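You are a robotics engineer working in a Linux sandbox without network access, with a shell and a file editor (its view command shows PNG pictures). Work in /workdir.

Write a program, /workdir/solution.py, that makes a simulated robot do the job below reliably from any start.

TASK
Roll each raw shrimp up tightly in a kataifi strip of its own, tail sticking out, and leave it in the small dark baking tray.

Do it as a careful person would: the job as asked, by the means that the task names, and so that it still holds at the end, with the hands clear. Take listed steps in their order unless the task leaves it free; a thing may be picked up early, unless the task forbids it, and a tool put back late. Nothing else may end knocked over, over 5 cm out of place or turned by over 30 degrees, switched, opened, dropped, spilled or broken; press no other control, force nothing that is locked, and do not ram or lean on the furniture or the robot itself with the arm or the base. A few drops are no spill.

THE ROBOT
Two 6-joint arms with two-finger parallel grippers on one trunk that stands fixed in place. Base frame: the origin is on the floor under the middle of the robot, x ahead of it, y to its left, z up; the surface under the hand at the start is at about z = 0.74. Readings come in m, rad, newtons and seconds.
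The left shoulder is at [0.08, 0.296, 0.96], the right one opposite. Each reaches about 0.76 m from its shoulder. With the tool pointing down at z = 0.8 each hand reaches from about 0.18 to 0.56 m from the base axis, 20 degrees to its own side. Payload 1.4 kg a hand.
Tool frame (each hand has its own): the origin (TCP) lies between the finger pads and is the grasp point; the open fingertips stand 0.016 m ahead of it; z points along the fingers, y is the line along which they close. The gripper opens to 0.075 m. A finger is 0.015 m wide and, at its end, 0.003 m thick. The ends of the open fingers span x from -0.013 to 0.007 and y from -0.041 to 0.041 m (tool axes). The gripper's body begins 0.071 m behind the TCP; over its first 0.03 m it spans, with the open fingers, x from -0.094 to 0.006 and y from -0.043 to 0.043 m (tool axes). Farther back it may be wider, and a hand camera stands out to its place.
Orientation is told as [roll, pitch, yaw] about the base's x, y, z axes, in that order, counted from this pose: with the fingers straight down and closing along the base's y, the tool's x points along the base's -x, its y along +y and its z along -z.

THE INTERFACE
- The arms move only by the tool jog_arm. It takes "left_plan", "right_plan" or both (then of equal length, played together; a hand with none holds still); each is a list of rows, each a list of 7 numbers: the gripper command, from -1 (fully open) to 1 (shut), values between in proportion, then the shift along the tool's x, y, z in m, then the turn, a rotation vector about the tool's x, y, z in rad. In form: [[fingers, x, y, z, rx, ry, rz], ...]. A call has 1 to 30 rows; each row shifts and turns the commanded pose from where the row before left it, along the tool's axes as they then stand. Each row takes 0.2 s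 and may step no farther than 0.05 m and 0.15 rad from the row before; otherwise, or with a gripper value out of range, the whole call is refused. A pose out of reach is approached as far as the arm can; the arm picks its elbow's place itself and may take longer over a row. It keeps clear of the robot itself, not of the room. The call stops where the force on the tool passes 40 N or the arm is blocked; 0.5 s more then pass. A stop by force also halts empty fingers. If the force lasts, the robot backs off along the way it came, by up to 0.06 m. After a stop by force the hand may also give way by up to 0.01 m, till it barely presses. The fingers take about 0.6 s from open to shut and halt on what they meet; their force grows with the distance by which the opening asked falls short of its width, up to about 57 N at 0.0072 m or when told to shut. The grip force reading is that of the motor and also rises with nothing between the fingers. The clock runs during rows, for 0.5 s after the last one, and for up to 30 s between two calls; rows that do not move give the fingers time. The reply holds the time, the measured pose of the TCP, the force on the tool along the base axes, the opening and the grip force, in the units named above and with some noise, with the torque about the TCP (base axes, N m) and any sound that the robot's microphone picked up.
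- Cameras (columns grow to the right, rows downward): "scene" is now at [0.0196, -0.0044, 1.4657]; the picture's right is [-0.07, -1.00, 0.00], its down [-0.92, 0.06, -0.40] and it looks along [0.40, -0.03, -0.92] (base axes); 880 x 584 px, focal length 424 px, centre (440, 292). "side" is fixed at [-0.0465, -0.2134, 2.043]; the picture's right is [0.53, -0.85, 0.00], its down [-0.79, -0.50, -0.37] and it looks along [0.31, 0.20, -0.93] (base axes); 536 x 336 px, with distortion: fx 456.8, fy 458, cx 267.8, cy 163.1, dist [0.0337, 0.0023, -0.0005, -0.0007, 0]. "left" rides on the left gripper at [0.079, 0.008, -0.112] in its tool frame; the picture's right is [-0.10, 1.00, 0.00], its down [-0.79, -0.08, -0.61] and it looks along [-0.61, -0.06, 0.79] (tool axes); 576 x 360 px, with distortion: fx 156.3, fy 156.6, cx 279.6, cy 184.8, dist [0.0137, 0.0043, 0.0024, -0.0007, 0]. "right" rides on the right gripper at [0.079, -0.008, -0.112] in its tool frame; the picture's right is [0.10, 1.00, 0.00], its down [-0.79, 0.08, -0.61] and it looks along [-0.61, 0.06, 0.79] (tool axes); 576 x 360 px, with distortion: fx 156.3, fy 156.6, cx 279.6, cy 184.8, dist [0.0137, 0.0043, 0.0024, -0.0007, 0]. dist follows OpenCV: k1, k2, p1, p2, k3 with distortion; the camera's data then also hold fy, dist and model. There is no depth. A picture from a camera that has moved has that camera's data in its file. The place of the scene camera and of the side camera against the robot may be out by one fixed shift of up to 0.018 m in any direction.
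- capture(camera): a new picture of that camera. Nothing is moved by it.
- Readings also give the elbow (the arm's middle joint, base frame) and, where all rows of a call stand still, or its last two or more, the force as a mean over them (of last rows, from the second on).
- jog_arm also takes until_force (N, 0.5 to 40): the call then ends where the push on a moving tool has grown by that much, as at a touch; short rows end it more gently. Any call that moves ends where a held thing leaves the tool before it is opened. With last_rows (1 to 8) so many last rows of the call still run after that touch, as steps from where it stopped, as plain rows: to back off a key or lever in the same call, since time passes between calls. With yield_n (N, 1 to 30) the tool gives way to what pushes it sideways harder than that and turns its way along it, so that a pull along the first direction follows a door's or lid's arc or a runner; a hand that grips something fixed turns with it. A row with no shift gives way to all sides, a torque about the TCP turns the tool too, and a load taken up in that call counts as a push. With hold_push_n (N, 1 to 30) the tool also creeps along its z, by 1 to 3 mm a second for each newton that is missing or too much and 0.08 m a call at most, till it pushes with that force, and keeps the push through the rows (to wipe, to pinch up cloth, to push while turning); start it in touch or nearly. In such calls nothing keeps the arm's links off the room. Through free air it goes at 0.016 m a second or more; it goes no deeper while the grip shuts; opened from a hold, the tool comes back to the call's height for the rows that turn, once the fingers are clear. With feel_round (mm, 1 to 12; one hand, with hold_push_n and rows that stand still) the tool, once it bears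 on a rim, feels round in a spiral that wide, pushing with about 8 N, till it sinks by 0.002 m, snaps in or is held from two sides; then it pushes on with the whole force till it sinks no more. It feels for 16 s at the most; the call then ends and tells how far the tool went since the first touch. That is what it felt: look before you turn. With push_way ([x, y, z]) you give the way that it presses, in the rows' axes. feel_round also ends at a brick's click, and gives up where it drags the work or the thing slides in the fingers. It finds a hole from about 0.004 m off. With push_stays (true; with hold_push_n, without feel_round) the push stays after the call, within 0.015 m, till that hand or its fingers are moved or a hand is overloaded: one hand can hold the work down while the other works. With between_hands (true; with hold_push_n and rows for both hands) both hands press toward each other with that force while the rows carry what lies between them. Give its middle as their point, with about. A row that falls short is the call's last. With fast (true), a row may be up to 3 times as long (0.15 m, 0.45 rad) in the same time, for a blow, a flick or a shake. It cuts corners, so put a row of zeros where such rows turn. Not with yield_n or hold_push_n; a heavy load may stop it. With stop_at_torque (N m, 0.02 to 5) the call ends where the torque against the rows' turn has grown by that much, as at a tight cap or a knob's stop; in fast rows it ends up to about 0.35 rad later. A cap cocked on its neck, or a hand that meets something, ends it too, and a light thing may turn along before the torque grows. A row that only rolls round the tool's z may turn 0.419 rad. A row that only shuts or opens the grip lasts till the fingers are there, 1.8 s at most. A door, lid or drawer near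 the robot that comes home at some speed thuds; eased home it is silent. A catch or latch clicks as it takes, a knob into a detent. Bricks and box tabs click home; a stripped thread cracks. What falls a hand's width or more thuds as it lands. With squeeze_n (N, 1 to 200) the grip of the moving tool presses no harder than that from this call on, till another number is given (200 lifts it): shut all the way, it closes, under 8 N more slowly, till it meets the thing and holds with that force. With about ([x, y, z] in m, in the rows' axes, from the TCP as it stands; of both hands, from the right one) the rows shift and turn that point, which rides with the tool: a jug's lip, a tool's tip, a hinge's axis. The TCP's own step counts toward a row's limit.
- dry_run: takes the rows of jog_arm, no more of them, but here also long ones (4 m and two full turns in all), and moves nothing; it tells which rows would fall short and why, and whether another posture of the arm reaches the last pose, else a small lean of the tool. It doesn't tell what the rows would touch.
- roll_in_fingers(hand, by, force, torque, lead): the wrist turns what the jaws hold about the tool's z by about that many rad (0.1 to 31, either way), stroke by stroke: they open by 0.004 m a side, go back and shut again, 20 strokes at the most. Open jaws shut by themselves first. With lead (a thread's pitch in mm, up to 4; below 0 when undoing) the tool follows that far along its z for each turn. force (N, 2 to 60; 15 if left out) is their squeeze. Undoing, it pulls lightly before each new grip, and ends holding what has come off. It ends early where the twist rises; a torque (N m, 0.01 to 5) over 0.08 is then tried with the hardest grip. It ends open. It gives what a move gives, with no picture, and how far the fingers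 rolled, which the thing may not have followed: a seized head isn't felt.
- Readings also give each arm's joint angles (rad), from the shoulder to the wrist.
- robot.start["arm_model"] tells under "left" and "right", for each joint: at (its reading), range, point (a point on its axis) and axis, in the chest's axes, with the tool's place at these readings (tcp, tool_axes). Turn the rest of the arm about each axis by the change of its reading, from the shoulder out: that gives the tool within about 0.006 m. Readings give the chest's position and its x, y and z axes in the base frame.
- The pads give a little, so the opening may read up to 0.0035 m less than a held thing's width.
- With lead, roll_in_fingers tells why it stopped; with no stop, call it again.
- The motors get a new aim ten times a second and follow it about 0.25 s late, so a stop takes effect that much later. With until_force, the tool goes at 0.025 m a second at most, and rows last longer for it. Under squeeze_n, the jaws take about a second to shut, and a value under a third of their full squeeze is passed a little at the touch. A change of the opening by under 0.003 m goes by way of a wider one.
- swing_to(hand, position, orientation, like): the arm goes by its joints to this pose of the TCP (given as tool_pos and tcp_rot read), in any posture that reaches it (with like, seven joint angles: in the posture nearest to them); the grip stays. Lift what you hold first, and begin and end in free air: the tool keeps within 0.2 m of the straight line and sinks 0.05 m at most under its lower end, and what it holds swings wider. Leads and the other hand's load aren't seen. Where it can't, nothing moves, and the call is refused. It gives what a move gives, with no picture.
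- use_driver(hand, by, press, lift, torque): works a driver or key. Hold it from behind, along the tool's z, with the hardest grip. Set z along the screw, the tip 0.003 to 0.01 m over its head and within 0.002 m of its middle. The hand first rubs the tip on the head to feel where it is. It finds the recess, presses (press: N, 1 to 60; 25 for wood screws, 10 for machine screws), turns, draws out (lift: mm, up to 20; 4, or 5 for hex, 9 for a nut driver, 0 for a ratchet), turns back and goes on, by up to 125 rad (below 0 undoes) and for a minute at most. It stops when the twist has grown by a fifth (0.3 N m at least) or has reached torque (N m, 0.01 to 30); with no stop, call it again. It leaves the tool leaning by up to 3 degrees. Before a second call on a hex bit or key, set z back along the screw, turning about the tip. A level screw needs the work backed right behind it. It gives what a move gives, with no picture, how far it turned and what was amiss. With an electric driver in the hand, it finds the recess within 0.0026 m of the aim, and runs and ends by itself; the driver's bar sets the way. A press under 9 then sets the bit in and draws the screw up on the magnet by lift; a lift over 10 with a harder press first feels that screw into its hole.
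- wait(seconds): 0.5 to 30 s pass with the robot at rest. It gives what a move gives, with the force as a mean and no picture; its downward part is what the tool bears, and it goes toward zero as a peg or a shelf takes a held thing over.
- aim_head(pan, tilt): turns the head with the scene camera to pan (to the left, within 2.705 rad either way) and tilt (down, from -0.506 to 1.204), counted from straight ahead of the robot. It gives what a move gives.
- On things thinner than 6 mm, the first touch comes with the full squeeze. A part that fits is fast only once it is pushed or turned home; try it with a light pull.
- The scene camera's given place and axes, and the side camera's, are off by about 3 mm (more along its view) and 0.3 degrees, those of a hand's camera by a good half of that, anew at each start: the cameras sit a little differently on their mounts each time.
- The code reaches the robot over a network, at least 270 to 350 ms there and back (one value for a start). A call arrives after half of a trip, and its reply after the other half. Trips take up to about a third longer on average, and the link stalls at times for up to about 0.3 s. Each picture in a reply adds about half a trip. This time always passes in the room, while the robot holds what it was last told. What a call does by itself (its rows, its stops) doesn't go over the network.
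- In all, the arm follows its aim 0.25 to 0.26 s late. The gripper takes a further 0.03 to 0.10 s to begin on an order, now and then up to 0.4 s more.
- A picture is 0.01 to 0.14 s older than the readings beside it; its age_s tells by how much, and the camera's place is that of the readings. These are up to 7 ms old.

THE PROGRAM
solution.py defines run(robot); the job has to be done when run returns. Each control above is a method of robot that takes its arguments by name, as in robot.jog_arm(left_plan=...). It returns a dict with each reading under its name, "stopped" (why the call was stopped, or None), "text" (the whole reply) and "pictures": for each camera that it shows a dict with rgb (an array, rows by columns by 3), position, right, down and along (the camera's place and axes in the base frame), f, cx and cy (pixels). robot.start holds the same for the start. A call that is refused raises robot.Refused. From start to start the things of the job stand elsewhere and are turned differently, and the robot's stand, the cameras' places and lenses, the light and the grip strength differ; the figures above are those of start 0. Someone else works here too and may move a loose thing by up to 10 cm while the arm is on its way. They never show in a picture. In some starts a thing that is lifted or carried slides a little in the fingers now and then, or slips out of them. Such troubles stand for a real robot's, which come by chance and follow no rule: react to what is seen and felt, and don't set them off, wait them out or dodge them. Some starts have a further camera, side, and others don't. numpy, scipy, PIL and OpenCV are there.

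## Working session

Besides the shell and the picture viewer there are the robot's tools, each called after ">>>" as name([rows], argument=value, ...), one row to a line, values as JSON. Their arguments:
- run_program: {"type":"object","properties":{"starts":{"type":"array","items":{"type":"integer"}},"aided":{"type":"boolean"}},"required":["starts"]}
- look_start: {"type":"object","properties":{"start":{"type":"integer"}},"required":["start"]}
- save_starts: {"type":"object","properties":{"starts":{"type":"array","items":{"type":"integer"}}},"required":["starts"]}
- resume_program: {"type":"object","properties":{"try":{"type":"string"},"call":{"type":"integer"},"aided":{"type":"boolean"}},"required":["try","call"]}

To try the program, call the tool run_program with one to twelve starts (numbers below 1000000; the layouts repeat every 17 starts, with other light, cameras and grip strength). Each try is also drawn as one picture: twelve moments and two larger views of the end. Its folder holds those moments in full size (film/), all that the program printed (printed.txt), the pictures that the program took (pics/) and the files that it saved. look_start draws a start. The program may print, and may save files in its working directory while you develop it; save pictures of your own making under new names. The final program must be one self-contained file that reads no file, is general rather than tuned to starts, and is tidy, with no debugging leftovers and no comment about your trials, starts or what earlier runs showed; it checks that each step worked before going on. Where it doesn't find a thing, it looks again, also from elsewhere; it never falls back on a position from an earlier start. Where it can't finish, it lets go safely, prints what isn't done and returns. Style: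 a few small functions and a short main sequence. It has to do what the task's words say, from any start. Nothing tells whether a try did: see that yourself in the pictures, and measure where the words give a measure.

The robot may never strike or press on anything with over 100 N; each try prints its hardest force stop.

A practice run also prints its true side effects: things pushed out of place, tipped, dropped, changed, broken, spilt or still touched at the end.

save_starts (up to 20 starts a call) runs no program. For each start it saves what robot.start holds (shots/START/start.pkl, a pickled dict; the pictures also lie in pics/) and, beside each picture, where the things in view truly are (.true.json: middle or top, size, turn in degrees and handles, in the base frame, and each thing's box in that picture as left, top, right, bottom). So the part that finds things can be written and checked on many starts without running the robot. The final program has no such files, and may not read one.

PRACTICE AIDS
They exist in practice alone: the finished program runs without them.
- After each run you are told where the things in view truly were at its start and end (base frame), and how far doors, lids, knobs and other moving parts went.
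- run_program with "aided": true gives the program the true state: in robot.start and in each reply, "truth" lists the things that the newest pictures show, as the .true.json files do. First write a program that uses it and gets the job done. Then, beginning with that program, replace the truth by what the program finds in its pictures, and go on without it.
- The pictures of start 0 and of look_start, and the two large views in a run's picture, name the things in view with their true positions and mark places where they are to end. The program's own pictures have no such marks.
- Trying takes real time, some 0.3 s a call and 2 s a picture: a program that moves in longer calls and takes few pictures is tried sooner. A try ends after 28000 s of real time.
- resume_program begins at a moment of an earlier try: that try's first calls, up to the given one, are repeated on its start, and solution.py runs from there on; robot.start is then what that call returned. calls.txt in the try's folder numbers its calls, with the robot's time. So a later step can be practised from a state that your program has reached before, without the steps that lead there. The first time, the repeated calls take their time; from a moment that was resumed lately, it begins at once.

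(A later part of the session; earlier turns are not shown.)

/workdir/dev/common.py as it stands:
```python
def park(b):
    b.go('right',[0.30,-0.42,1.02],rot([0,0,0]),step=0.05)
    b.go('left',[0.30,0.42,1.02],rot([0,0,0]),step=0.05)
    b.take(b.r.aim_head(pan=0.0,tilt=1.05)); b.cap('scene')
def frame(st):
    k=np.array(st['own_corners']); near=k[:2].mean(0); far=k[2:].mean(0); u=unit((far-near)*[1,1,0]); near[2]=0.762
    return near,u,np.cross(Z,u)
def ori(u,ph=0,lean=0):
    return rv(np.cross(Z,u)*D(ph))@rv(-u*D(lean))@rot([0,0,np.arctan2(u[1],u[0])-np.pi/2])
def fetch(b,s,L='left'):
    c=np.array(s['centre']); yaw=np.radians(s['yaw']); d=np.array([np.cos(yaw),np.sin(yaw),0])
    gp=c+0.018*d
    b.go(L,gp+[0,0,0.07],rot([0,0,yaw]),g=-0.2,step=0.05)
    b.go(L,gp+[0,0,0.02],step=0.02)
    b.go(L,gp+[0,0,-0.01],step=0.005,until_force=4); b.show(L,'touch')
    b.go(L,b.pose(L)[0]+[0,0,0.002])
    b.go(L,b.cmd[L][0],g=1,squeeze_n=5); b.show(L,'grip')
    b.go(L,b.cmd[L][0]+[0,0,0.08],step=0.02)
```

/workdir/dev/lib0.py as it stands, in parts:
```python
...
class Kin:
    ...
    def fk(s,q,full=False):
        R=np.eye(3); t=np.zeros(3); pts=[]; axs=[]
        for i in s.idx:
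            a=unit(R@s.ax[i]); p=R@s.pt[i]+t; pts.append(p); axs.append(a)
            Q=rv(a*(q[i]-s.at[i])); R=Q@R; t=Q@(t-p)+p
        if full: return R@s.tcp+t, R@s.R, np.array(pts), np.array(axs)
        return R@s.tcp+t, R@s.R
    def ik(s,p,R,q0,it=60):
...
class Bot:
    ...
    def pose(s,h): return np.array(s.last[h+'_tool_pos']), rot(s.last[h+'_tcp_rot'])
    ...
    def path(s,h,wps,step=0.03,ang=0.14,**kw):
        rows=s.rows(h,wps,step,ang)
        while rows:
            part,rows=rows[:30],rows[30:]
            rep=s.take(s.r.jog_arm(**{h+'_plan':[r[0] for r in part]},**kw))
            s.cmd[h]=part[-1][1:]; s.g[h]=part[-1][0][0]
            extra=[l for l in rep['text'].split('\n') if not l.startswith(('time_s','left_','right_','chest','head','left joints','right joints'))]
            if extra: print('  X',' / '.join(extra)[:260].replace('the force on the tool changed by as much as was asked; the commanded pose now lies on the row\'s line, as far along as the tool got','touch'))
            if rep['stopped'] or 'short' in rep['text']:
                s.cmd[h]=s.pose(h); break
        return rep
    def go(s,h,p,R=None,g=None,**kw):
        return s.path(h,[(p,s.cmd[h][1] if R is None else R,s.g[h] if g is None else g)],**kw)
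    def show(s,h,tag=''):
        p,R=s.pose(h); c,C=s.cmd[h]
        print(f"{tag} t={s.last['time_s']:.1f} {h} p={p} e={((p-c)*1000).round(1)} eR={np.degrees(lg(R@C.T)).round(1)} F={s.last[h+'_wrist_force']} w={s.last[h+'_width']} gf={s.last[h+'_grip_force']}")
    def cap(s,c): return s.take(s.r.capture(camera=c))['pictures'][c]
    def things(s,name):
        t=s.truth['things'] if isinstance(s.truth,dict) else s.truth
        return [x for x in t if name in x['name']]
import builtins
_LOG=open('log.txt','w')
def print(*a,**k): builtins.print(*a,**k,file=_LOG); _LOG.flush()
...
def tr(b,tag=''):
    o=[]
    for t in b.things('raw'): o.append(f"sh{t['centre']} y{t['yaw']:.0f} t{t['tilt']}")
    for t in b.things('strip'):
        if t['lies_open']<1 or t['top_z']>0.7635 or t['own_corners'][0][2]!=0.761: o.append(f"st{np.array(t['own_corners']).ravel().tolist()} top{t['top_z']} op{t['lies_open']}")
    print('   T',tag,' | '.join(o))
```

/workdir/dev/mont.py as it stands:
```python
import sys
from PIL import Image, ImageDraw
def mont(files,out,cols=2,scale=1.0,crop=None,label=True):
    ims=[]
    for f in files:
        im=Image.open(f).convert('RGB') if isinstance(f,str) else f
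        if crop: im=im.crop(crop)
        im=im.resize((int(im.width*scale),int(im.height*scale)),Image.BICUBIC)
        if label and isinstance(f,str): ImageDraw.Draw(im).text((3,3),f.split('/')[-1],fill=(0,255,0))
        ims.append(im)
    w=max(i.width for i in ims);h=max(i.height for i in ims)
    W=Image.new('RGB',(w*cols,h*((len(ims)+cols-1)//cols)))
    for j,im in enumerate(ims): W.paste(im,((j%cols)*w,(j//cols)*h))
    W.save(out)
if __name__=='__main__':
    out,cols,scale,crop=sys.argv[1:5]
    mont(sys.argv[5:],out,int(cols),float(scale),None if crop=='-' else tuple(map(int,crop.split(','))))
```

View /workdir/v/a.png

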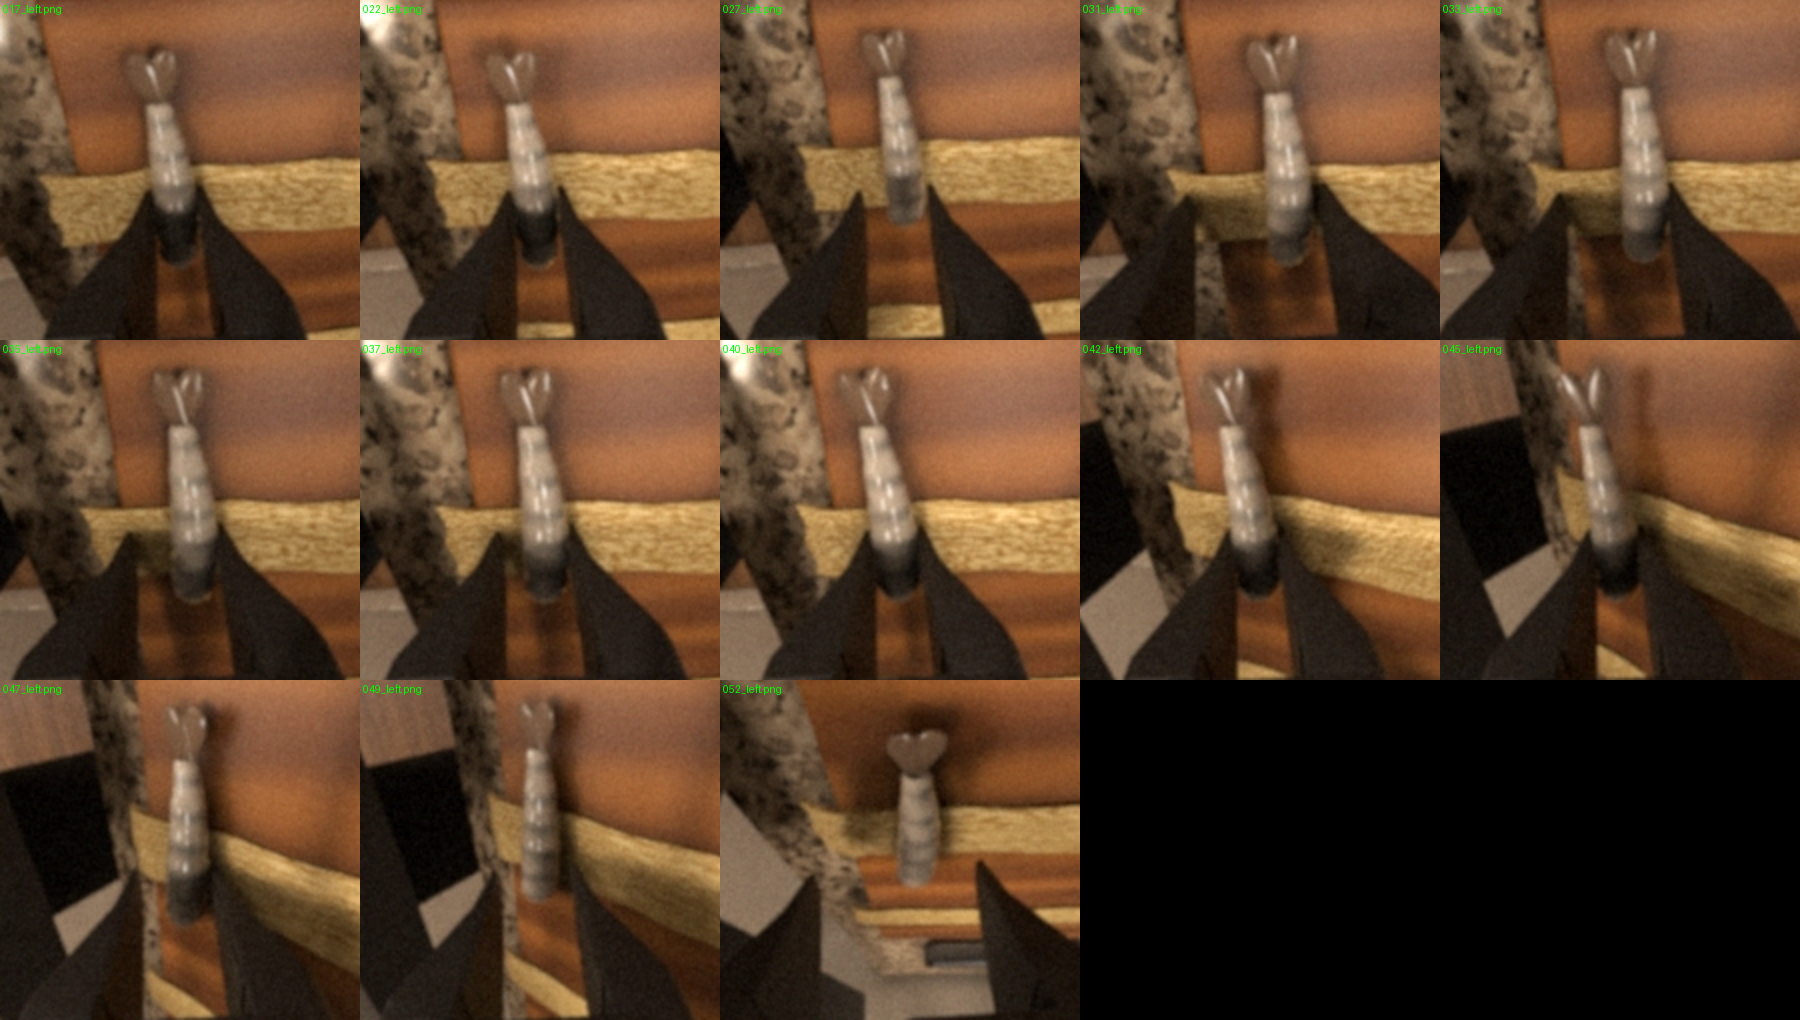

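```bash
cd /workdir/dev && python3 -c "import mujoco" ; which gcc g++ cc; python3 -c "import numba"; python3 - <<'EOF'
s=open('lib0.py').read()
s=s.replace("""            s.cmd[h]=part[-1][1:]; s.g[h]=part[-1][0][0]
""","""            s.log.append((h,s.cmd[h],[x[1:] for x in part],kw,{k:v for k,v in rep.items() if k not in('pictures','truth')})); pickle.dump(s.log,open('moves.pkl','wb'))
            s.cmd[h]=part[-1][1:]; s.g[h]=part[-1][0][0]
""")
s=s.replace("""    def show(s,h""","""    def settle(s,h,p,R,g=None,tol=0.0012,n=3,**kw):
        s.go(h,p,R,g,**kw)
        for _ in range(n):
            q,Q=s.pose(h)
            if np.linalg.norm(p-q)<tol: break
            s.go(h,s.cmd[h][0]+0.8*(p-q))
    def show(s,h""")
open('lib0.py','w').write(s)
EOF
cat >> common.py <<'EOF'
def G(w): return 1-2*w/0.075
def neartip(P,R,w): return P-R@np.array([-0.003,-w/2,0.016])
def fartip(P,R,w): return P-R@np.array([-0.003,w/2,0.016])
def midtip(P,R): return P-R@np.array([-0.003,0,0.016])
def lay(b,edge,u,s0,L='left'):
    v=np.cross(Z,u); tp=edge+s0*u+0.018*Z-0.002*v
    b.go(L,tp+0.03*Z,ori(u),step=0.05); b.settle(L,tp+0.005*Z,ori(u),step=0.01)
    b.go(L,b.cmd[L][0]-0.005*Z,step=0.003); b.show(L,'lay')
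    b.go(L,b.cmd[L][0],g=G(0.03)); b.go(L,b.cmd[L][0]+0.03*Z); b.cap(L); tr(b,'placed')
EOF
cat > e5.py <<'EOF'
def run(robot):
    b=Bot(robot); L='left'; park(b)
    s=min(b.things('raw'),key=lambda s:s['centre'][0]); st=max(b.things('strip'),key=lambda s:s['centre'][1])
    near,u,v=frame(st); edge=near+0.015*u
    fetch(b,s); lay(b,edge,u,0.018)
    sh=min(b.things('raw'),key=lambda s:np.linalg.norm(s['centre']-edge)); s0=(sh['centre']-edge)@u; print('s0',s0,edge,u)
    P=lambda s,h: edge+s*u+h*Z
    R=ori(u,-45); w=0.05
    b.go(L,neartip(P(-0.035,0.03),R,w),R,G(w))
    b.settle(L,neartip(P(-0.030,-0.012),R,w),R,step=0.015); b.show(L,'low'); b.cap(L)
    b.go(L,b.cmd[L][0]+0.024*u,step=0.008); b.show(L,'under'); b.cap(L); tr(b)
    b.go(L,b.cmd[L][0]+0.02*Z,step=0.006); b.show(L,'up'); b.cap(L); tr(b)
    R=ori(u,-35)
    b.settle(L,neartip(P(s0-0.010,0.003),R,w),R,step=0.005); b.show(L,'fwd'); b.cap(L); tr(b)
    b.path(L,[(b.cmd[L][0]-R[:,1]*(0.05-w)/2,R,G(w)) for w in (0.044,0.038,0.032,0.028)]); b.show(L,'close'); b.cap(L); tr(b)
    b.go(L,b.cmd[L][0],g=1,squeeze_n=5); b.show(L,'grip'); b.cap(L); tr(b)
EOF
cat lib0.py common.py e5.py > ../solution.py
```

```text
which: no gcc in (/usr/local/sbin:/usr/local/bin:/usr/sbin:/usr/bin:/sbin:/bin)
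which: no g++ in (/usr/local/sbin:/usr/local/bin:/usr/sbin:/usr/bin:/sbin:/bin)
which: no cc in (/usr/local/sbin:/usr/local/bin:/usr/sbin:/usr/bin:/sbin:/bin)
Traceback (most recent call last):
  File "<string>", line 1, in <module>
    import numba
ModuleNotFoundError: No module named 'numba'
```

>>> run_program(starts=[12], aided=true)

```text
start 12: the program ran to its end; ended at 55 s after 37 calls; force stops 0; side effects: kw shrimp is still touched; kw strip is still touched; kw shrimp does not stay where it was left; picture: runs/006_start12/film.png
truly, at the start (base frame, m): small dark baking tray top [0.44, -0.185, 0.744], turned -90.0 degrees; buttered kataifi strip middle [0.413, 0.173, 0.763], its own corners [[0.298, 0.193, 0.761], [0.297, 0.153, 0.761], [0.528, 0.155, 0.763], [0.529, 0.191, 0.763]], 100% lying open; buttered kataifi strip middle [0.412, 0.043, 0.763], its own corners [[0.296, 0.063, 0.761], [0.298, 0.026, 0.761], [0.525, 0.023, 0.763], [0.528, 0.062, 0.763]], 100% lying open; straightened raw shrimp middle [0.524, 0.391, 0.75], turned -124.0 degrees; straightened raw shrimp middle [0.39, 0.378, 0.755], turned -96.0 degrees; blue shrimp dish middle [0.356, 0.381, 0.746], turned -92.0 degrees; pastry board middle [0.443, 0.108, 0.751], turned -91.0 degrees; small dark baking tray middle [0.44, -0.185, 0.747], turned -90.0 degrees; recipe leaflet middle [0.704, 0.091, 0.873], turned -90.0 degrees
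truly, at the end (base frame, m): small dark baking tray top [0.44, -0.185, 0.744], turned -90.0 degrees; buttered kataifi strip middle [0.415, 0.174, 0.765], its own corners [[0.324, 0.207, 0.763], [0.312, 0.186, 0.786], [0.529, 0.154, 0.763], [0.53, 0.19, 0.763]], 100% lying open; buttered kataifi strip middle [0.412, 0.043, 0.763], its own corners [[0.296, 0.063, 0.761], [0.298, 0.026, 0.761], [0.525, 0.023, 0.763], [0.528, 0.062, 0.763]], 100% lying open; straightened raw shrimp middle [0.524, 0.391, 0.75], turned -124.0 degrees; straightened raw shrimp middle [0.334, 0.208, 0.773], turned -94.0 degrees; pastry board middle [0.443, 0.108, 0.751], turned -91.0 degrees; blue shrimp dish middle [0.356, 0.381, 0.746], turned -92.0 degrees; small dark baking tray middle [0.44, -0.185, 0.747], turned -90.0 degrees; recipe leaflet middle [0.704, 0.091, 0.873], turned -90.0 degrees
```

```bash
cd /workdir; cat > dev/see.sh <<'EOF'
cd /workdir; R=$(ls -d runs/* | tail -1); echo $R; cat $R/log.txt | sed -E 's/sh\[0\.[0-9]*, 0\.[0-9]*, 0\.75\][^|]*\| ?//' | cut -c1-230; tail -1 $R/calls.txt
python3 dev/mont.py v/a.png ${1:-6} ${2:-2} ${3:-200,80,360,230} $(ls $R/pics/*${4:-left}.png | grep -v /000_)
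EOF
bash dev/see.sh 4 2.2
```

```text
runs/006_start12
  X the right forearm leant on something, up to 44 N / hardest press of base, trunk or arm so far: 43 N / stops so far: 1 / stopped in row 9 (right hand): the arm was blocked (forearm on something outside); the commanded pose is n
  X the right forearm leant on something, up to 4 N / hardest press of base, trunk or arm so far: 43 N / stops so far: 1
  X hardest press of base, trunk or arm so far: 43 N / stops so far: 1
  X hardest press of base, trunk or arm so far: 43 N / stops so far: 1
  X hardest press of base, trunk or arm so far: 43 N / stops so far: 1 / stopped in row 6 (left hand): touch
touch t=13.3 left p=[0.3861 0.3617 0.7595] e=[0. 0. 0.] eR=[0. 0. 0.] F=[-0.4, -2.0, 2.9] w=0.045 gf=0.3
  X hardest press of base, trunk or arm so far: 43 N / stops so far: 1
  X hardest press of base, trunk or arm so far: 43 N / stops so far: 1
grip t=17.0 left p=[0.389  0.3606 0.761 ] e=[ 2.9 -1.1 -0.5] eR=[-0.1 -0.3 -0.1] F=[0.8, 0.2, 0.5] w=0.0216 gf=2.8
  X hardest press of base, trunk or arm so far: 43 N / stops so far: 1
  X hardest press of base, trunk or arm so far: 43 N / stops so far: 1
  X hardest press of base, trunk or arm so far: 43 N / stops so far: 1
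  X hardest press of base, trunk or arm so far: 43 N / stops so far: 1
  X hardest press of base, trunk or arm so far: 43 N / stops so far: 1
  X hardest press of base, trunk or arm so far: 43 N / stops so far: 1
  X hardest press of base, trunk or arm so far: 43 N / stops so far: 1
lay t=26.6 left p=[0.3311 0.1708 0.781 ] e=[ 1.6 -1.8  3.8] eR=[-0.8 -0.6 -0.4] F=[-0.4, 0.0, 2.8] w=0.0216 gf=2.8
  X hardest press of base, trunk or arm so far: 43 N / stops so far: 1
  X hardest press of base, trunk or arm so far: 43 N / stops so far: 1
   T placed sh[0.335, 0.186, 0.775] y-88 t1
s0 0.02250000000000002 [0.3125 0.173  0.762 ] [1. 0. 0.]
  X hardest press of base, trunk or arm so far: 43 N / stops so far: 1
  X hardest press of base, trunk or arm so far: 43 N / stops so far: 1
  X hardest press of base, trunk or arm so far: 43 N / stops so far: 1
  X hardest press of base, trunk or arm so far: 43 N / stops so far: 1
low t=35.4 left p=[0.2894 0.1761 0.7791] e=[ 1.6 -0.1  0.4] eR=[-0.2 -0.2  0.1] F=[0.2, -1.6, -1.8] w=0.0496 gf=0.1
  X hardest press of base, trunk or arm so far: 43 N / stops so far: 1
under t=37.5 left p=[0.312  0.1782 0.7802] e=[0.2 2.  1.5] eR=[-0.3 -0.5  0.6] F=[-2.5, 0.3, 2.7] w=0.0496 gf=0.1
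   T  sh[0.335, 0.186, 0.775] y-88 t1 | st[0.298, 0.193, 0.762, 0.297, 0.153, 0.762, 0.528, 0.155, 0.763, 0.529, 0.191, 0.763] top0.763 op1.0
  X hardest press of base, trunk or arm so far: 43 N / stops so far: 1
up t=39.7 left p=[0.3152 0.175  0.7998] e=[ 3.4 -1.2  1.1] eR=[-1.  -1.1  0.3] F=[0.4, 0.4, -3.0] w=0.0496 gf=0.0
   T  sh[0.335, 0.186, 0.775] y-88 t1 | st[0.301, 0.194, 0.774, 0.301, 0.154, 0.777, 0.528, 0.155, 0.763, 0.529, 0.191, 0.763] top0.778 op1.0
  X hardest press of base, trunk or arm so far: 43 N / stops so far: 1
  X hardest press of base, trunk or arm so far: 43 N / stops so far: 1
  X hardest press of base, trunk or arm so far: 43 N / stops so far: 1
  X hardest press of base, trunk or arm so far: 43 N / stops so far: 1
fwd t=45.5 left p=[0.3381 0.1755 0.7934] e=[ 7.5 -3.2  6.1] eR=[-1.  -1.9  0.1] F=[-0.1, -1.3, 4.6] w=0.0493 gf=0.1
   T  sh[0.337, 0.186, 0.774] y-89 t2 | st[0.328, 0.195, 0.773, 0.324, 0.157, 0.781, 0.528, 0.155, 0.763, 0.529, 0.191, 0.763] top0.781 op1.0
  X hardest press of base, trunk or arm so far: 43 N / stops so far: 1
close t=47.9 left p=[0.3294 0.1756 0.7868] e=[ 7.8 -3.1  5.8] eR=[-0.4 -2.1 -0.3] F=[0.3, -0.3, 1.7] w=0.027 gf=0.1
   T  sh[0.338, 0.186, 0.775] y-88 t2 | st[0.329, 0.196, 0.773, 0.326, 0.157, 0.78, 0.528, 0.155, 0.763, 0.528, 0.191, 0.763] top0.78 op1.0
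  X hardest press of base, trunk or arm so far: 43 N / stops so far: 1
grip t=54.3 left p=[0.3233 0.191  0.7867] e=[ 1.7 12.3  5.7] eR=[ 3.3 -1.6  1.1] F=[-4.6, 1.4, 7.6] w=0.0187 gf=3.2
   T  sh[0.334, 0.208, 0.774] y-95 t3 | st[0.324, 0.207, 0.763, 0.312, 0.187, 0.786, 0.529, 0.154, 0.763, 0.53, 0.19, 0.763] top0.786 op1.0
37 54.7 s capture
```

View /workdir/v/a.png

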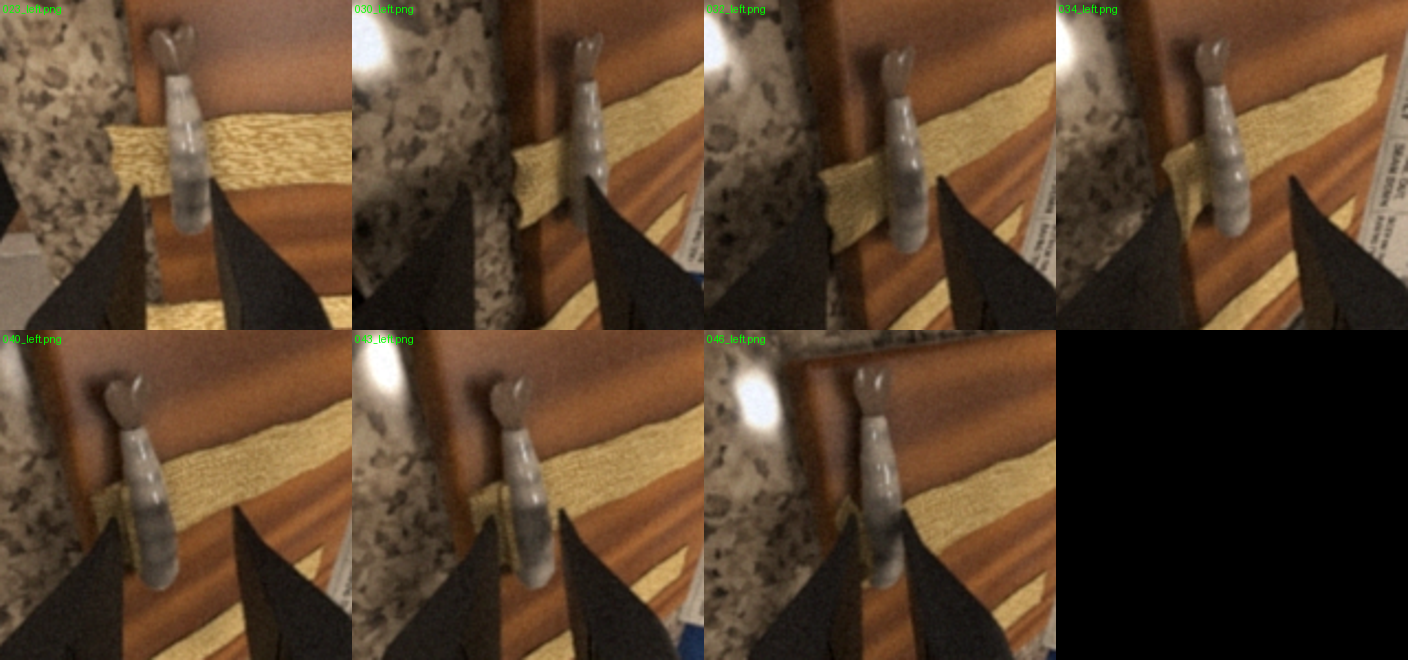

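```bash
cd /workdir/dev && python3 - <<'EOF'
s=open('lib0.py').read()
s=s.replace("'left joints','right joints'","'left joints','right joints','hardest press','stops so far'")
open('lib0.py','w').write(s)
s=open('common.py').read()
s=s.replace("[0.30,-0.42,1.02]","[0.24,-0.30,1.05]").replace("[0.30,0.42,1.02]","[0.24,0.30,1.05]")
s+='''
def still(b,h,g,n=4,**kw):
    return b.path(h,[(b.cmd[h][0],b.cmd[h][1],g)]*n,**kw)
def resync(b,h): b.cmd[h]=b.pose(h)
'''
open('common.py','w').write(s)
EOF
cat > e6.py <<'EOF'
def run(robot):
    b=Bot(robot); L='left'; park(b)
    s=min(b.things('raw'),key=lambda s:s['centre'][0]); st=sorted(b.things('strip'),key=lambda s:-s['centre'][1])
    near,u,v=frame(st[1]); edge=near+0.015*u; P=lambda s,h: edge+s*u+h*Z
    R=ori(u)
    b.go(L,midtip(P(0.03,0.04),R),R,G(0.03),step=0.05)
    b.settle(L,midtip(P(0.03,0.008),R),R,step=0.015)
    b.go(L,b.cmd[L][0]-0.012*Z,step=0.004,until_force=2); b.show(L,'touch'); b.cap(L)
    still(b,L,G(0.03),5,hold_push_n=3); b.show(L,'push')
    b.path(L,[(b.cmd[L][0],R,G(w)) for w in (0.027,0.024,0.021,0.018,0.015)],hold_push_n=3); b.show(L,'half'); b.cap(L); tr(b)
    b.path(L,[(b.cmd[L][0],R,G(w)) for w in (0.012,0.009,0.006,0.003,0.0)],hold_push_n=3,squeeze_n=6); b.show(L,'shut'); b.cap(L); tr(b)
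    b.go(L,b.cmd[L][0]+0.05*Z,step=0.01); resync(b,L); b.show(L,'lift'); b.cap(L); tr(b)
    b.go(L,b.cmd[L][0]-0.032*Z-0.015*u,step=0.01); b.go(L,b.cmd[L][0],g=G(0.04)); b.go(L,b.cmd[L][0]+0.02*Z,ori(u,0,30)); b.cap(L); tr(b,'released')
    # drag
    near,u,v=frame(st[0]); edge=near+0.015*u; R=ori(u)
    b.go(L,midtip(P(0.10,0.04),R),R,G(0.01),step=0.05)
    b.settle(L,midtip(P(0.10,0.008),R),R,step=0.015)
    b.go(L,b.cmd[L][0]-0.012*Z,step=0.004,until_force=2); b.show(L,'touch'); b.cap(L)
    b.go(L,b.cmd[L][0]-0.003*Z); b.show(L,'push')
    b.go(L,b.cmd[L][0]+0.03*u,step=0.005); b.show(L,'drag'); b.cap(L); tr(b)
    b.go(L,b.cmd[L][0]+0.05*Z); tr(b)
    # roll bare shrimp
    fetch(b,s); lay(b,edge,u,0.06)
    sh=min(b.things('raw'),key=lambda s:np.linalg.norm(s['centre']-edge)); s0=(sh['centre']-edge)@u; print('s0',s0,edge,u)
    R=ori(u,-50)
    b.go(L,midtip(P(s0+0.008,0.05),R),R,1); b.settle(L,midtip(P(s0+0.008,0.03),R),R)
    b.go(L,b.cmd[L][0]-0.015*Z,step=0.004,until_force=2); b.show(L,'touch'); b.cap(L); tr(b)
    b.go(L,b.cmd[L][0]-0.001*Z)
    for i in range(6):
        b.go(L,b.cmd[L][0]+0.014*u-0.0025*Z,step=0.005); b.show(L,'roll'); b.cap(L); tr(b)
    b.go(L,b.cmd[L][0]+0.04*Z); b.cap(L); tr(b)
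EOF
cat lib0.py common.py e6.py > ../solution.py
```

```text
(no output)
```

>>> run_program(starts=[12], aided=true)

```text
start 12: the program ran to its end; ended at 88 s after 66 calls; force stops 0; side effects: none; picture: runs/007_start12/film.png
truly, at the start (base frame, m): small dark baking tray top [0.44, -0.185, 0.744], turned -90.0 degrees; buttered kataifi strip middle [0.413, 0.173, 0.763], its own corners [[0.298, 0.193, 0.761], [0.297, 0.153, 0.761], [0.528, 0.155, 0.763], [0.529, 0.191, 0.763]], 100% lying open; buttered kataifi strip middle [0.412, 0.043, 0.763], its own corners [[0.296, 0.063, 0.761], [0.298, 0.026, 0.761], [0.525, 0.023, 0.763], [0.528, 0.062, 0.763]], 100% lying open; straightened raw shrimp middle [0.524, 0.391, 0.75], turned -124.0 degrees; straightened raw shrimp middle [0.39, 0.378, 0.755], turned -96.0 degrees; blue shrimp dish middle [0.356, 0.381, 0.746], turned -92.0 degrees; pastry board middle [0.443, 0.108, 0.751], turned -91.0 degrees; small dark baking tray middle [0.44, -0.185, 0.747], turned -90.0 degrees; recipe leaflet middle [0.704, 0.091, 0.873], turned -90.0 degrees
truly, at the end (base frame, m): small dark baking tray top [0.44, -0.185, 0.744], turned -90.0 degrees; buttered kataifi strip middle [0.414, 0.173, 0.763], its own corners [[0.298, 0.194, 0.761], [0.298, 0.154, 0.761], [0.529, 0.155, 0.763], [0.529, 0.191, 0.763]], 100% lying open; buttered kataifi strip middle [0.401, 0.047, 0.765], its own corners [[0.306, 0.081, 0.765], [0.32, 0.048, 0.769], [0.512, 0.023, 0.763], [0.515, 0.062, 0.763]], 100% lying open; straightened raw shrimp middle [0.524, 0.391, 0.75], turned -124.0 degrees; straightened raw shrimp middle [0.382, 0.185, 0.775], turned -92.0 degrees; pastry board middle [0.443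, 0.108, 0.751], turned -91.0 degrees; blue shrimp dish middle [0.356, 0.381, 0.746], turned -92.0 degrees; recipe leaflet middle [0.704, 0.091, 0.873], turned -90.0 degrees; small dark baking tray middle [0.44, -0.185, 0.747], turned -90.0 degrees
```

```bash
cd /workdir; bash dev/see.sh 6 2
```

```text
runs/007_start12
  X right hand out of reach, approached as far as the arm can: row 6 (row 6: joint 4 at its end (1 is at the shoulder); short by 0.012 m and 0.0 rad)
  X left hand out of reach, approached as far as the arm can: row 3 (row 3: joint 4 at its end (1 is at the shoulder); short by 0.026 m and 0.0 rad)
  X stopped in row 4 (left hand): touch
touch t=14.9 left p=[0.3421 0.0471 0.7825] e=[0. 0. 0.] eR=[0. 0. 0.] F=[-1.5, 1.5, 0.4] w=0.0278 gf=0.6
push t=18.1 left p=[0.3421 0.0476 0.7811] e=[ 0.   0.5 -1.4] eR=[ 0.3 -0.1 -0.2] F=[0.6, -1.6, 10.3] w=0.0281 gf=0.9
half t=21.3 left p=[0.3404 0.0475 0.781 ] e=[-1.7  0.4 -1.5] eR=[ 0.4  0.2 -0.4] F=[-3.5, 2.7, 8.5] w=0.015 gf=2.0
   T  sh[0.39, 0.378, 0.755] y-96 t0 | st[0.297, 0.063, 0.761, 0.298, 0.026, 0.761, 0.525, 0.024, 0.763, 0.528, 0.062, 0.763] top0.765 op1.0
shut t=24.4 left p=[0.3415 0.0477 0.7821] e=[-0.6  0.6 -0.4] eR=[ 0.3  0.1 -0.3] F=[-3.6, 1.8, 2.1] w=0.0013 gf=57.1
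   T  sh[0.39, 0.378, 0.755] y-96 t0 | st[0.307, 0.072, 0.763, 0.298, 0.036, 0.762, 0.525, 0.024, 0.763, 0.528, 0.063, 0.763] top0.769 op1.0
lift t=27.0 left p=[0.3445 0.0455 0.8273] e=[0. 0. 0.] eR=[0. 0. 0.] F=[0.4, -1.1, -2.6] w=0.0029 gf=7.7
   T  sh[0.39, 0.378, 0.755] y-96 t0 | st[0.326, 0.077, 0.786, 0.327, 0.045, 0.767, 0.518, 0.024, 0.763, 0.521, 0.063, 0.763] top0.814 op0.93
   T released sh[0.39, 0.378, 0.755] y-96 t0 | st[0.306, 0.081, 0.765, 0.32, 0.048, 0.769, 0.511, 0.023, 0.763, 0.515, 0.062, 0.763] top0.778 op1.0
  X stopped in row 4 (left hand): touch
touch t=40.2 left p=[0.4139 0.1757 0.7802] e=[0. 0. 0.] eR=[0. 0. 0.] F=[0.7, -0.8, 4.1] w=0.0093 gf=0.0
push t=41.8 left p=[0.4138 0.1759 0.7797] e=[-0.1  0.2  2.5] eR=[-0.  -0.   0.1] F=[-1.0, -0.2, 4.8] w=0.0092 gf=0.1
drag t=43.9 left p=[0.4238 0.1781 0.7797] e=[-20.1   2.4   2.5] eR=[0.2 4.2 1.5] F=[-8.7, 0.6, 6.1] w=0.0089 gf=0.1
   T  sh[0.39, 0.378, 0.755] y-96 t0 | st[0.306, 0.081, 0.765, 0.32, 0.048, 0.769, 0.512, 0.023, 0.763, 0.515, 0.062, 0.763] top0.778 op1.0
   T  sh[0.39, 0.378, 0.755] y-96 t0 | st[0.306, 0.081, 0.765, 0.32, 0.048, 0.769, 0.512, 0.023, 0.763, 0.515, 0.062, 0.763] top0.778 op1.0
  X stopped in row 6 (left hand): touch
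touch t=50.9 left p=[0.3876 0.3616 0.7597] e=[0. 0. 0.] eR=[0. 0. 0.] F=[-1.7, -0.5, 0.4] w=0.0453 gf=0.3
grip t=54.6 left p=[0.3898 0.3601 0.7612] e=[ 2.2 -1.5 -0.5] eR=[-0.4 -0.5 -0.2] F=[-0.3, -0.1, -0.3] w=0.0211 gf=5.2
lay t=61.9 left p=[0.3773 0.169  0.7812] e=[ 4.3 -2.2  3.8] eR=[-0.8 -1.3 -0.5] F=[1.0, 1.1, 4.2] w=0.0211 gf=5.5
   T placed sh[0.383, 0.185, 0.775] y-89 t0 | st[0.306, 0.081, 0.765, 0.32, 0.048, 0.769, 0.512, 0.023, 0.763, 0.515, 0.062, 0.763] top0.778 op1.0
s0 0.07050000000000001 [0.3125 0.173  0.762 ] [1. 0. 0.]
  X stopped in row 4 (left hand): touch
touch t=72.4 left p=[0.3801 0.1765 0.7918] e=[0. 0. 0.] eR=[0. 0. 0.] F=[1.2, -1.4, -2.6] w=0.0 gf=5.3
   T  sh[0.382, 0.185, 0.775] y-92 t0 | st[0.306, 0.081, 0.765, 0.32, 0.048, 0.769, 0.512, 0.023, 0.763, 0.515, 0.062, 0.763] top0.778 op1.0
roll t=75.4 left p=[0.3932 0.1758 0.7902] e=[-0.9 -0.7  1.9] eR=[-0.3 -0.1  0.2] F=[-1.8, 0.6, 2.1] w=0.0 gf=5.7
   T  sh[0.382, 0.185, 0.775] y-92 t0 | st[0.306, 0.081, 0.765, 0.32, 0.048, 0.769, 0.512, 0.023, 0.763, 0.515, 0.062, 0.763] top0.778 op1.0
roll t=77.4 left p=[0.4071 0.1765 0.7867] e=[-1.   0.   0.9] eR=[-0.2  0.2  0.3] F=[-1.7, -0.1, 2.4] w=0.0 gf=5.9
   T  sh[0.382, 0.185, 0.775] y-92 t0 | st[0.306, 0.081, 0.765, 0.32, 0.048, 0.769, 0.512, 0.023, 0.763, 0.515, 0.062, 0.763] top0.778 op1.0
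roll t=79.4 left p=[0.4207 0.1753 0.7854] e=[-1.4 -1.2  2.1] eR=[-0.4 -0.1  0.2] F=[-1.7, 0.9, 1.5] w=0.0 gf=6.2
   T  sh[0.382, 0.185, 0.775] y-92 t0 | st[0.306, 0.081, 0.765, 0.32, 0.048, 0.769, 0.512, 0.023, 0.763, 0.515, 0.062, 0.763] top0.778 op1.0
roll t=81.4 left p=[0.4362 0.1748 0.7828] e=[ 0.1 -1.7  2. ] eR=[-0.5 -0.2  0.2] F=[-1.7, 0.8, 2.3] w=0.0 gf=5.5
   T  sh[0.382, 0.185, 0.775] y-92 t0 | st[0.306, 0.081, 0.765, 0.32, 0.048, 0.769, 0.512, 0.023, 0.763, 0.515, 0.062, 0.763] top0.778 op1.0
roll t=83.4 left p=[0.4507 0.1757 0.7808] e=[ 0.6 -0.8  2.5] eR=[-0.5 -0.3  0.2] F=[-2.0, 0.8, 1.6] w=0.0 gf=5.2
   T  sh[0.382, 0.185, 0.775] y-92 t0 | st[0.306, 0.081, 0.765, 0.32, 0.048, 0.769, 0.512, 0.023, 0.763, 0.515, 0.062, 0.763] top0.778 op1.0
roll t=85.4 left p=[0.4627 0.1751 0.7775] e=[-1.4 -1.4  1.7] eR=[-0.5 -0.2  0.2] F=[-2.1, 1.3, 2.6] w=0.0 gf=5.3
   T  sh[0.382, 0.185, 0.775] y-92 t0 | st[0.306, 0.081, 0.765, 0.32, 0.048, 0.769, 0.512, 0.023, 0.763, 0.515, 0.062, 0.763] top0.778 op1.0
   T  sh[0.382, 0.185, 0.775] y-92 t0 | st[0.306, 0.081, 0.765, 0.32, 0.048, 0.769, 0.512, 0.023, 0.763, 0.515, 0.062, 0.763] top0.778 op1.0
66 87.6 s capture
```

View /workdir/v/a.png

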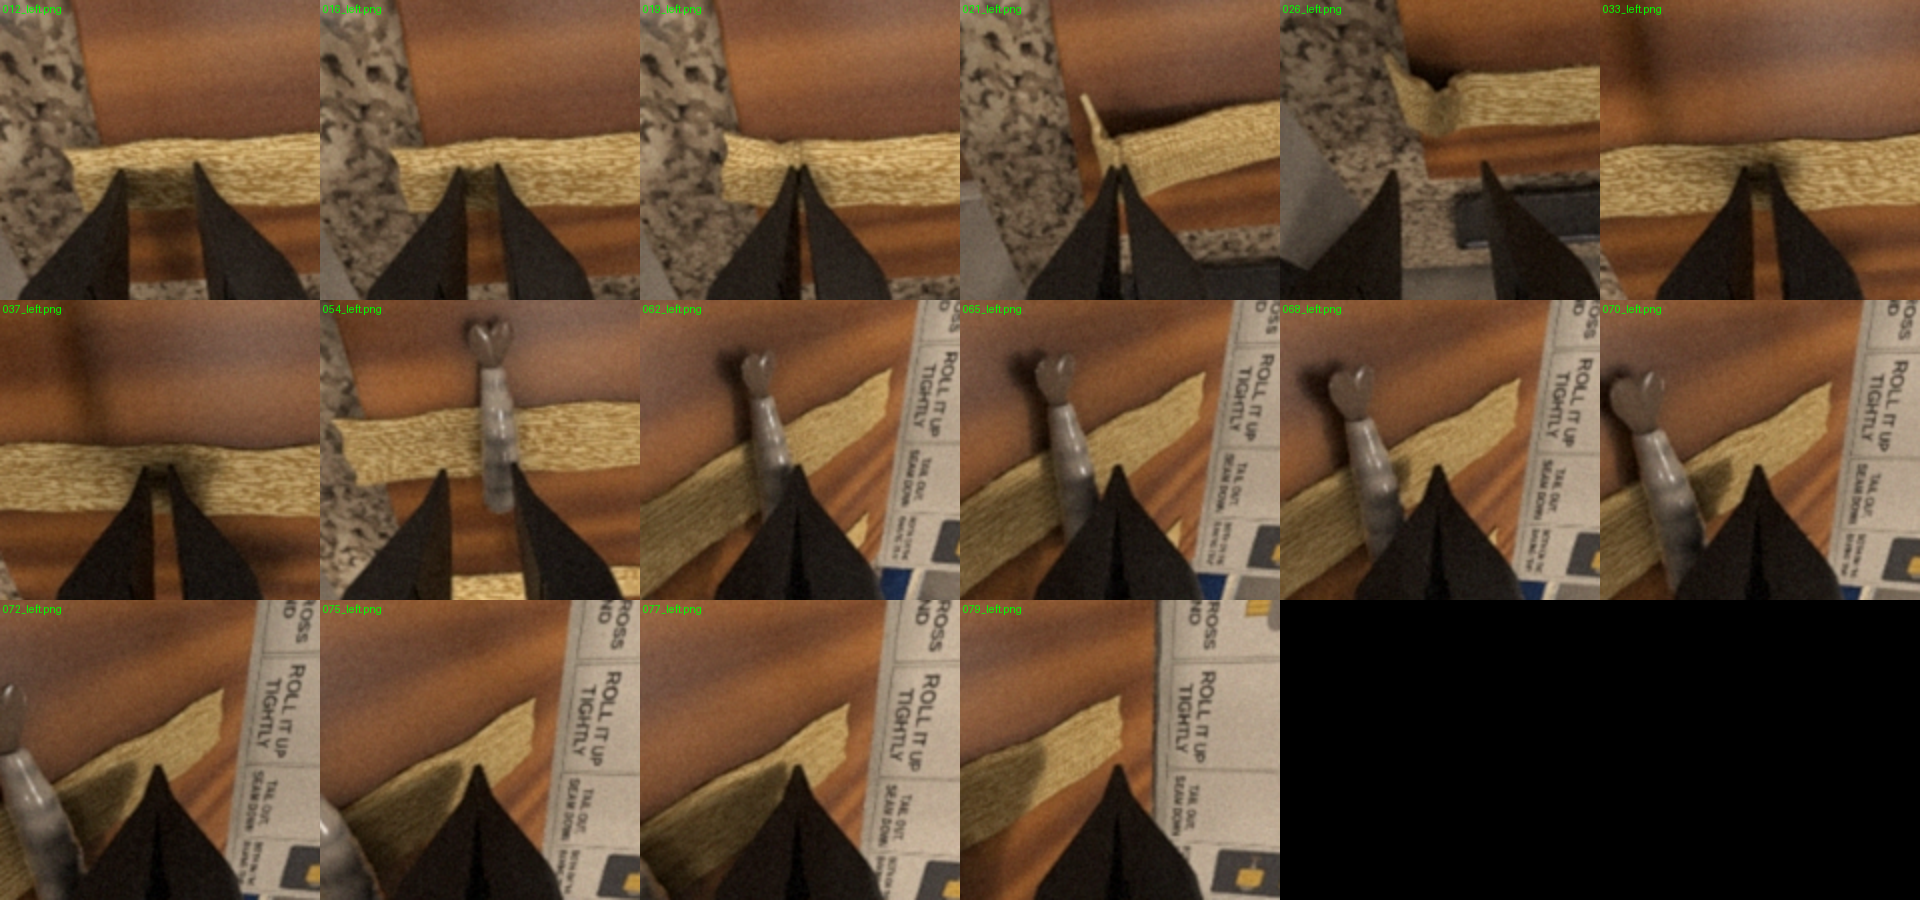

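```bash
cd /workdir/dev && sed -i "s/^_LOG=open('log.txt','w')/_LOG=open('log.txt','w') if __name__!='lib0' else __import__('sys').stdout/" lib0.py && cat > an1.py <<'EOF'
from lib0 import *
import sys,glob
st=pickle.load(open('../shots/12/start.pkl','rb'))
k=Kin(st['arm_model']['left'],np.array(st['chest position']))
log=pickle.load(open('../runs/007_start12/moves.pkl','rb'))
for h,c0,rows,kw,rep in log[-26:]:
    if h!='left': continue
    q=np.array(rep['left_joint angles'])
    p,R=k.fk(q); pm=np.array(rep['left_tool_pos'])
    qc,e=k.ik(*rows[-1],q); q0,_=k.ik(*(rows[-2] if len(rows)>1 else c0),q)
    i=k.idx
    print(len(rows),'S' if rep['stopped'] else ' ',((p-pm)*1000).round(1),'dq',np.degrees(qc-q0)[i].round(1),'err',np.degrees(q-qc)[i].round(2),rep['left_wrist_force'])
EOF
python3 an1.py
```

```text
2   [-0.2 -0.3  0.4] dq [-0.  -2.4 -2.1  4.5 -0.   0. ] err [-0.01  0.12  0.87 -2.   -0.44  0.27] [0.4, -0.3, -2.4]
4   [-0.4 -0.2  0.2] dq [-8.  -3.   4.6 -1.7 -0.1 -9.4] err [0.19 0.22 0.32 0.01 0.18 2.17] [3.4, -0.2, -1.5]
3   [-0.2 -0.   0.1] dq [ 0.   2.6  0.9 -3.5  0.   0. ] err [-0.04 -0.2   0.24  0.16  0.12  0.28] [0.0, -0.1, 1.0]
7 S [-0.3  0.4  0.2] dq [-0.   0.8  0.1 -0.9 -0.  -0. ] err [-0.04 -2.55 -0.33  2.91  0.58  0.28] [-1.7, -0.5, 0.4]
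1   [-0.2 -0.2  0. ] dq [ 0.  -0.3 -0.1  0.4  0.   0. ] err [-0.04 -0.02  0.31 -0.64 -0.23 -0.15] [3.0, -0.8, -2.5]
1   [0.1 0.  0.3] dq [0. 0. 0. 0. 0. 0.] err [ 0.07 -0.02  0.02 -0.53 -0.4  -0.1 ] [-0.3, -0.1, -0.3]
4   [-0.3  0.1  0. ] dq [-0.  -2.4 -2.   4.4  0.   0. ] err [-0.5   0.16  0.14 -1.62 -0.4  -0.15] [1.5, 0.5, -1.6]
4   [ 0.2 -0.1 -0.3] dq [ 7.2  4.2 -4.4  0.2 -0.1  8.7] err [-0.65 -0.98  1.05 -0.84 -0.62 -2.78] [-2.8, 0.8, -0.1]
3   [-0.6  0.4 -0.5] dq [ 0.   1.1  0.5 -1.6  0.   0. ] err [-0.14 -0.72  0.34  0.29 -0.51 -0.55] [0.0, 0.8, 1.7]
1   [ 0.3 -0.2  0. ] dq [-0.1  0.4  0.  -0.5 -0.  -0.1] err [-0.08 -0.56  0.19  0.06 -0.51 -0.49] [-1.3, 1.1, 1.4]
2   [-0.2  0.3 -0.1] dq [-0.   0.4  0.1 -0.5  0.  -0. ] err [-0.02 -0.86  0.27 -0.82  0.01 -0.49] [1.0, 1.1, 4.2]
1   [-0.3  0.1 -0. ] dq [0. 0. 0. 0. 0. 0.] err [ 0.09 -0.86  0.44 -1.68  0.29 -0.49] [1.6, -0.2, 2.7]
2   [-0.3  0.4  0.1] dq [ 0.  -1.9 -1.   3.  -0.   0. ] err [-0.31 -0.5   0.84 -1.63 -0.11 -0.6 ] [-0.1, -0.7, -2.5]
7   [-0.3  0.7  0.1] dq [  1.8   2.3   4.8 -13.3   4.7  -1.7] err [-0.19 -0.5  -0.    2.85 -1.64  0.59] [0.5, -0.3, 2.5]
1   [-0.5 -0.3 -0.3] dq [ 0.   6.   0.4 -6.4  0.   0. ] err [-0.24 -0.71  0.44  0.9  -0.78  0.19] [0.0, -0.7, 1.5]
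1   [-0.  -0.2  0.3] dq [ 0.   0.1 -0.6  0.5  0.   0. ] err [-0.22 -0.64  0.61 -0.78 -0.8   0.05] [-1.0, 0.5, 3.1]
1   [ 0.3 -0.7  0.4] dq [-0.1  0.2  0.5 -0.8 -0.1 -0.1] err [-0.13 -0.76  0.32 -0.12 -0.74  0.12] [-0.3, 0.5, 2.0]
4 S [0.1 0.2 0.2] dq [-0.   1.2 -0.  -1.1  0.  -0. ] err [-0.19 -1.23  0.58 -0.41  0.06 -0.05] [1.2, -1.4, -2.6]
1   [-0.3  0.   0.1] dq [ 0.   0.3 -0.  -0.3 -0.   0. ] err [ 0.14 -0.33  0.02  0.45  0.   -0.  ] [-0.5, 1.0, -2.8]
3   [ 0.2 -0.3  0.3] dq [-0.6  0.6 -0.8 -0.  -0.4 -0.5] err [ 0.24 -0.7   0.03  0.66  0.16  0.64] [-1.8, 0.6, 2.1]
3   [0.4 0.2 0.9] dq [-0.6  0.6 -0.9  0.  -0.4 -0.5] err [ 0.07 -0.58  0.05  0.6   0.18  0.53] [-1.7, -0.1, 2.4]
3   [ 0.1 -0.6  0.4] dq [-0.5  0.6 -0.9  0.1 -0.4 -0.4] err [ 0.38 -0.71  0.19  0.41  0.16  0.68] [-1.7, 0.9, 1.5]
3   [ 0.3 -0.1  0.3] dq [-0.5  0.6 -0.9  0.2 -0.4 -0.4] err [ 0.23 -0.42 -0.14  0.3   0.19  0.64] [-1.7, 0.8, 2.3]
3   [-0.3 -0.  -0.4] dq [-0.5  0.6 -1.   0.2 -0.3 -0.4] err [ 0.07 -0.42  0.03  0.13  0.02  0.43] [-2.0, 0.8, 1.6]
3   [-0.1  0.1  0.2] dq [-0.4  0.6 -1.   0.3 -0.3 -0.3] err [ 0.32 -0.47  0.31 -0.02  0.24  0.76] [-2.1, 1.3, 2.6]
2   [ 0.3 -0.2  0.4] dq [ 0.  -4.6 -0.   4.6  0.   0. ] err [ 0.03  0.27 -0.12 -1.14 -0.05  0.42] [1.2, -1.0, -2.0]
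```

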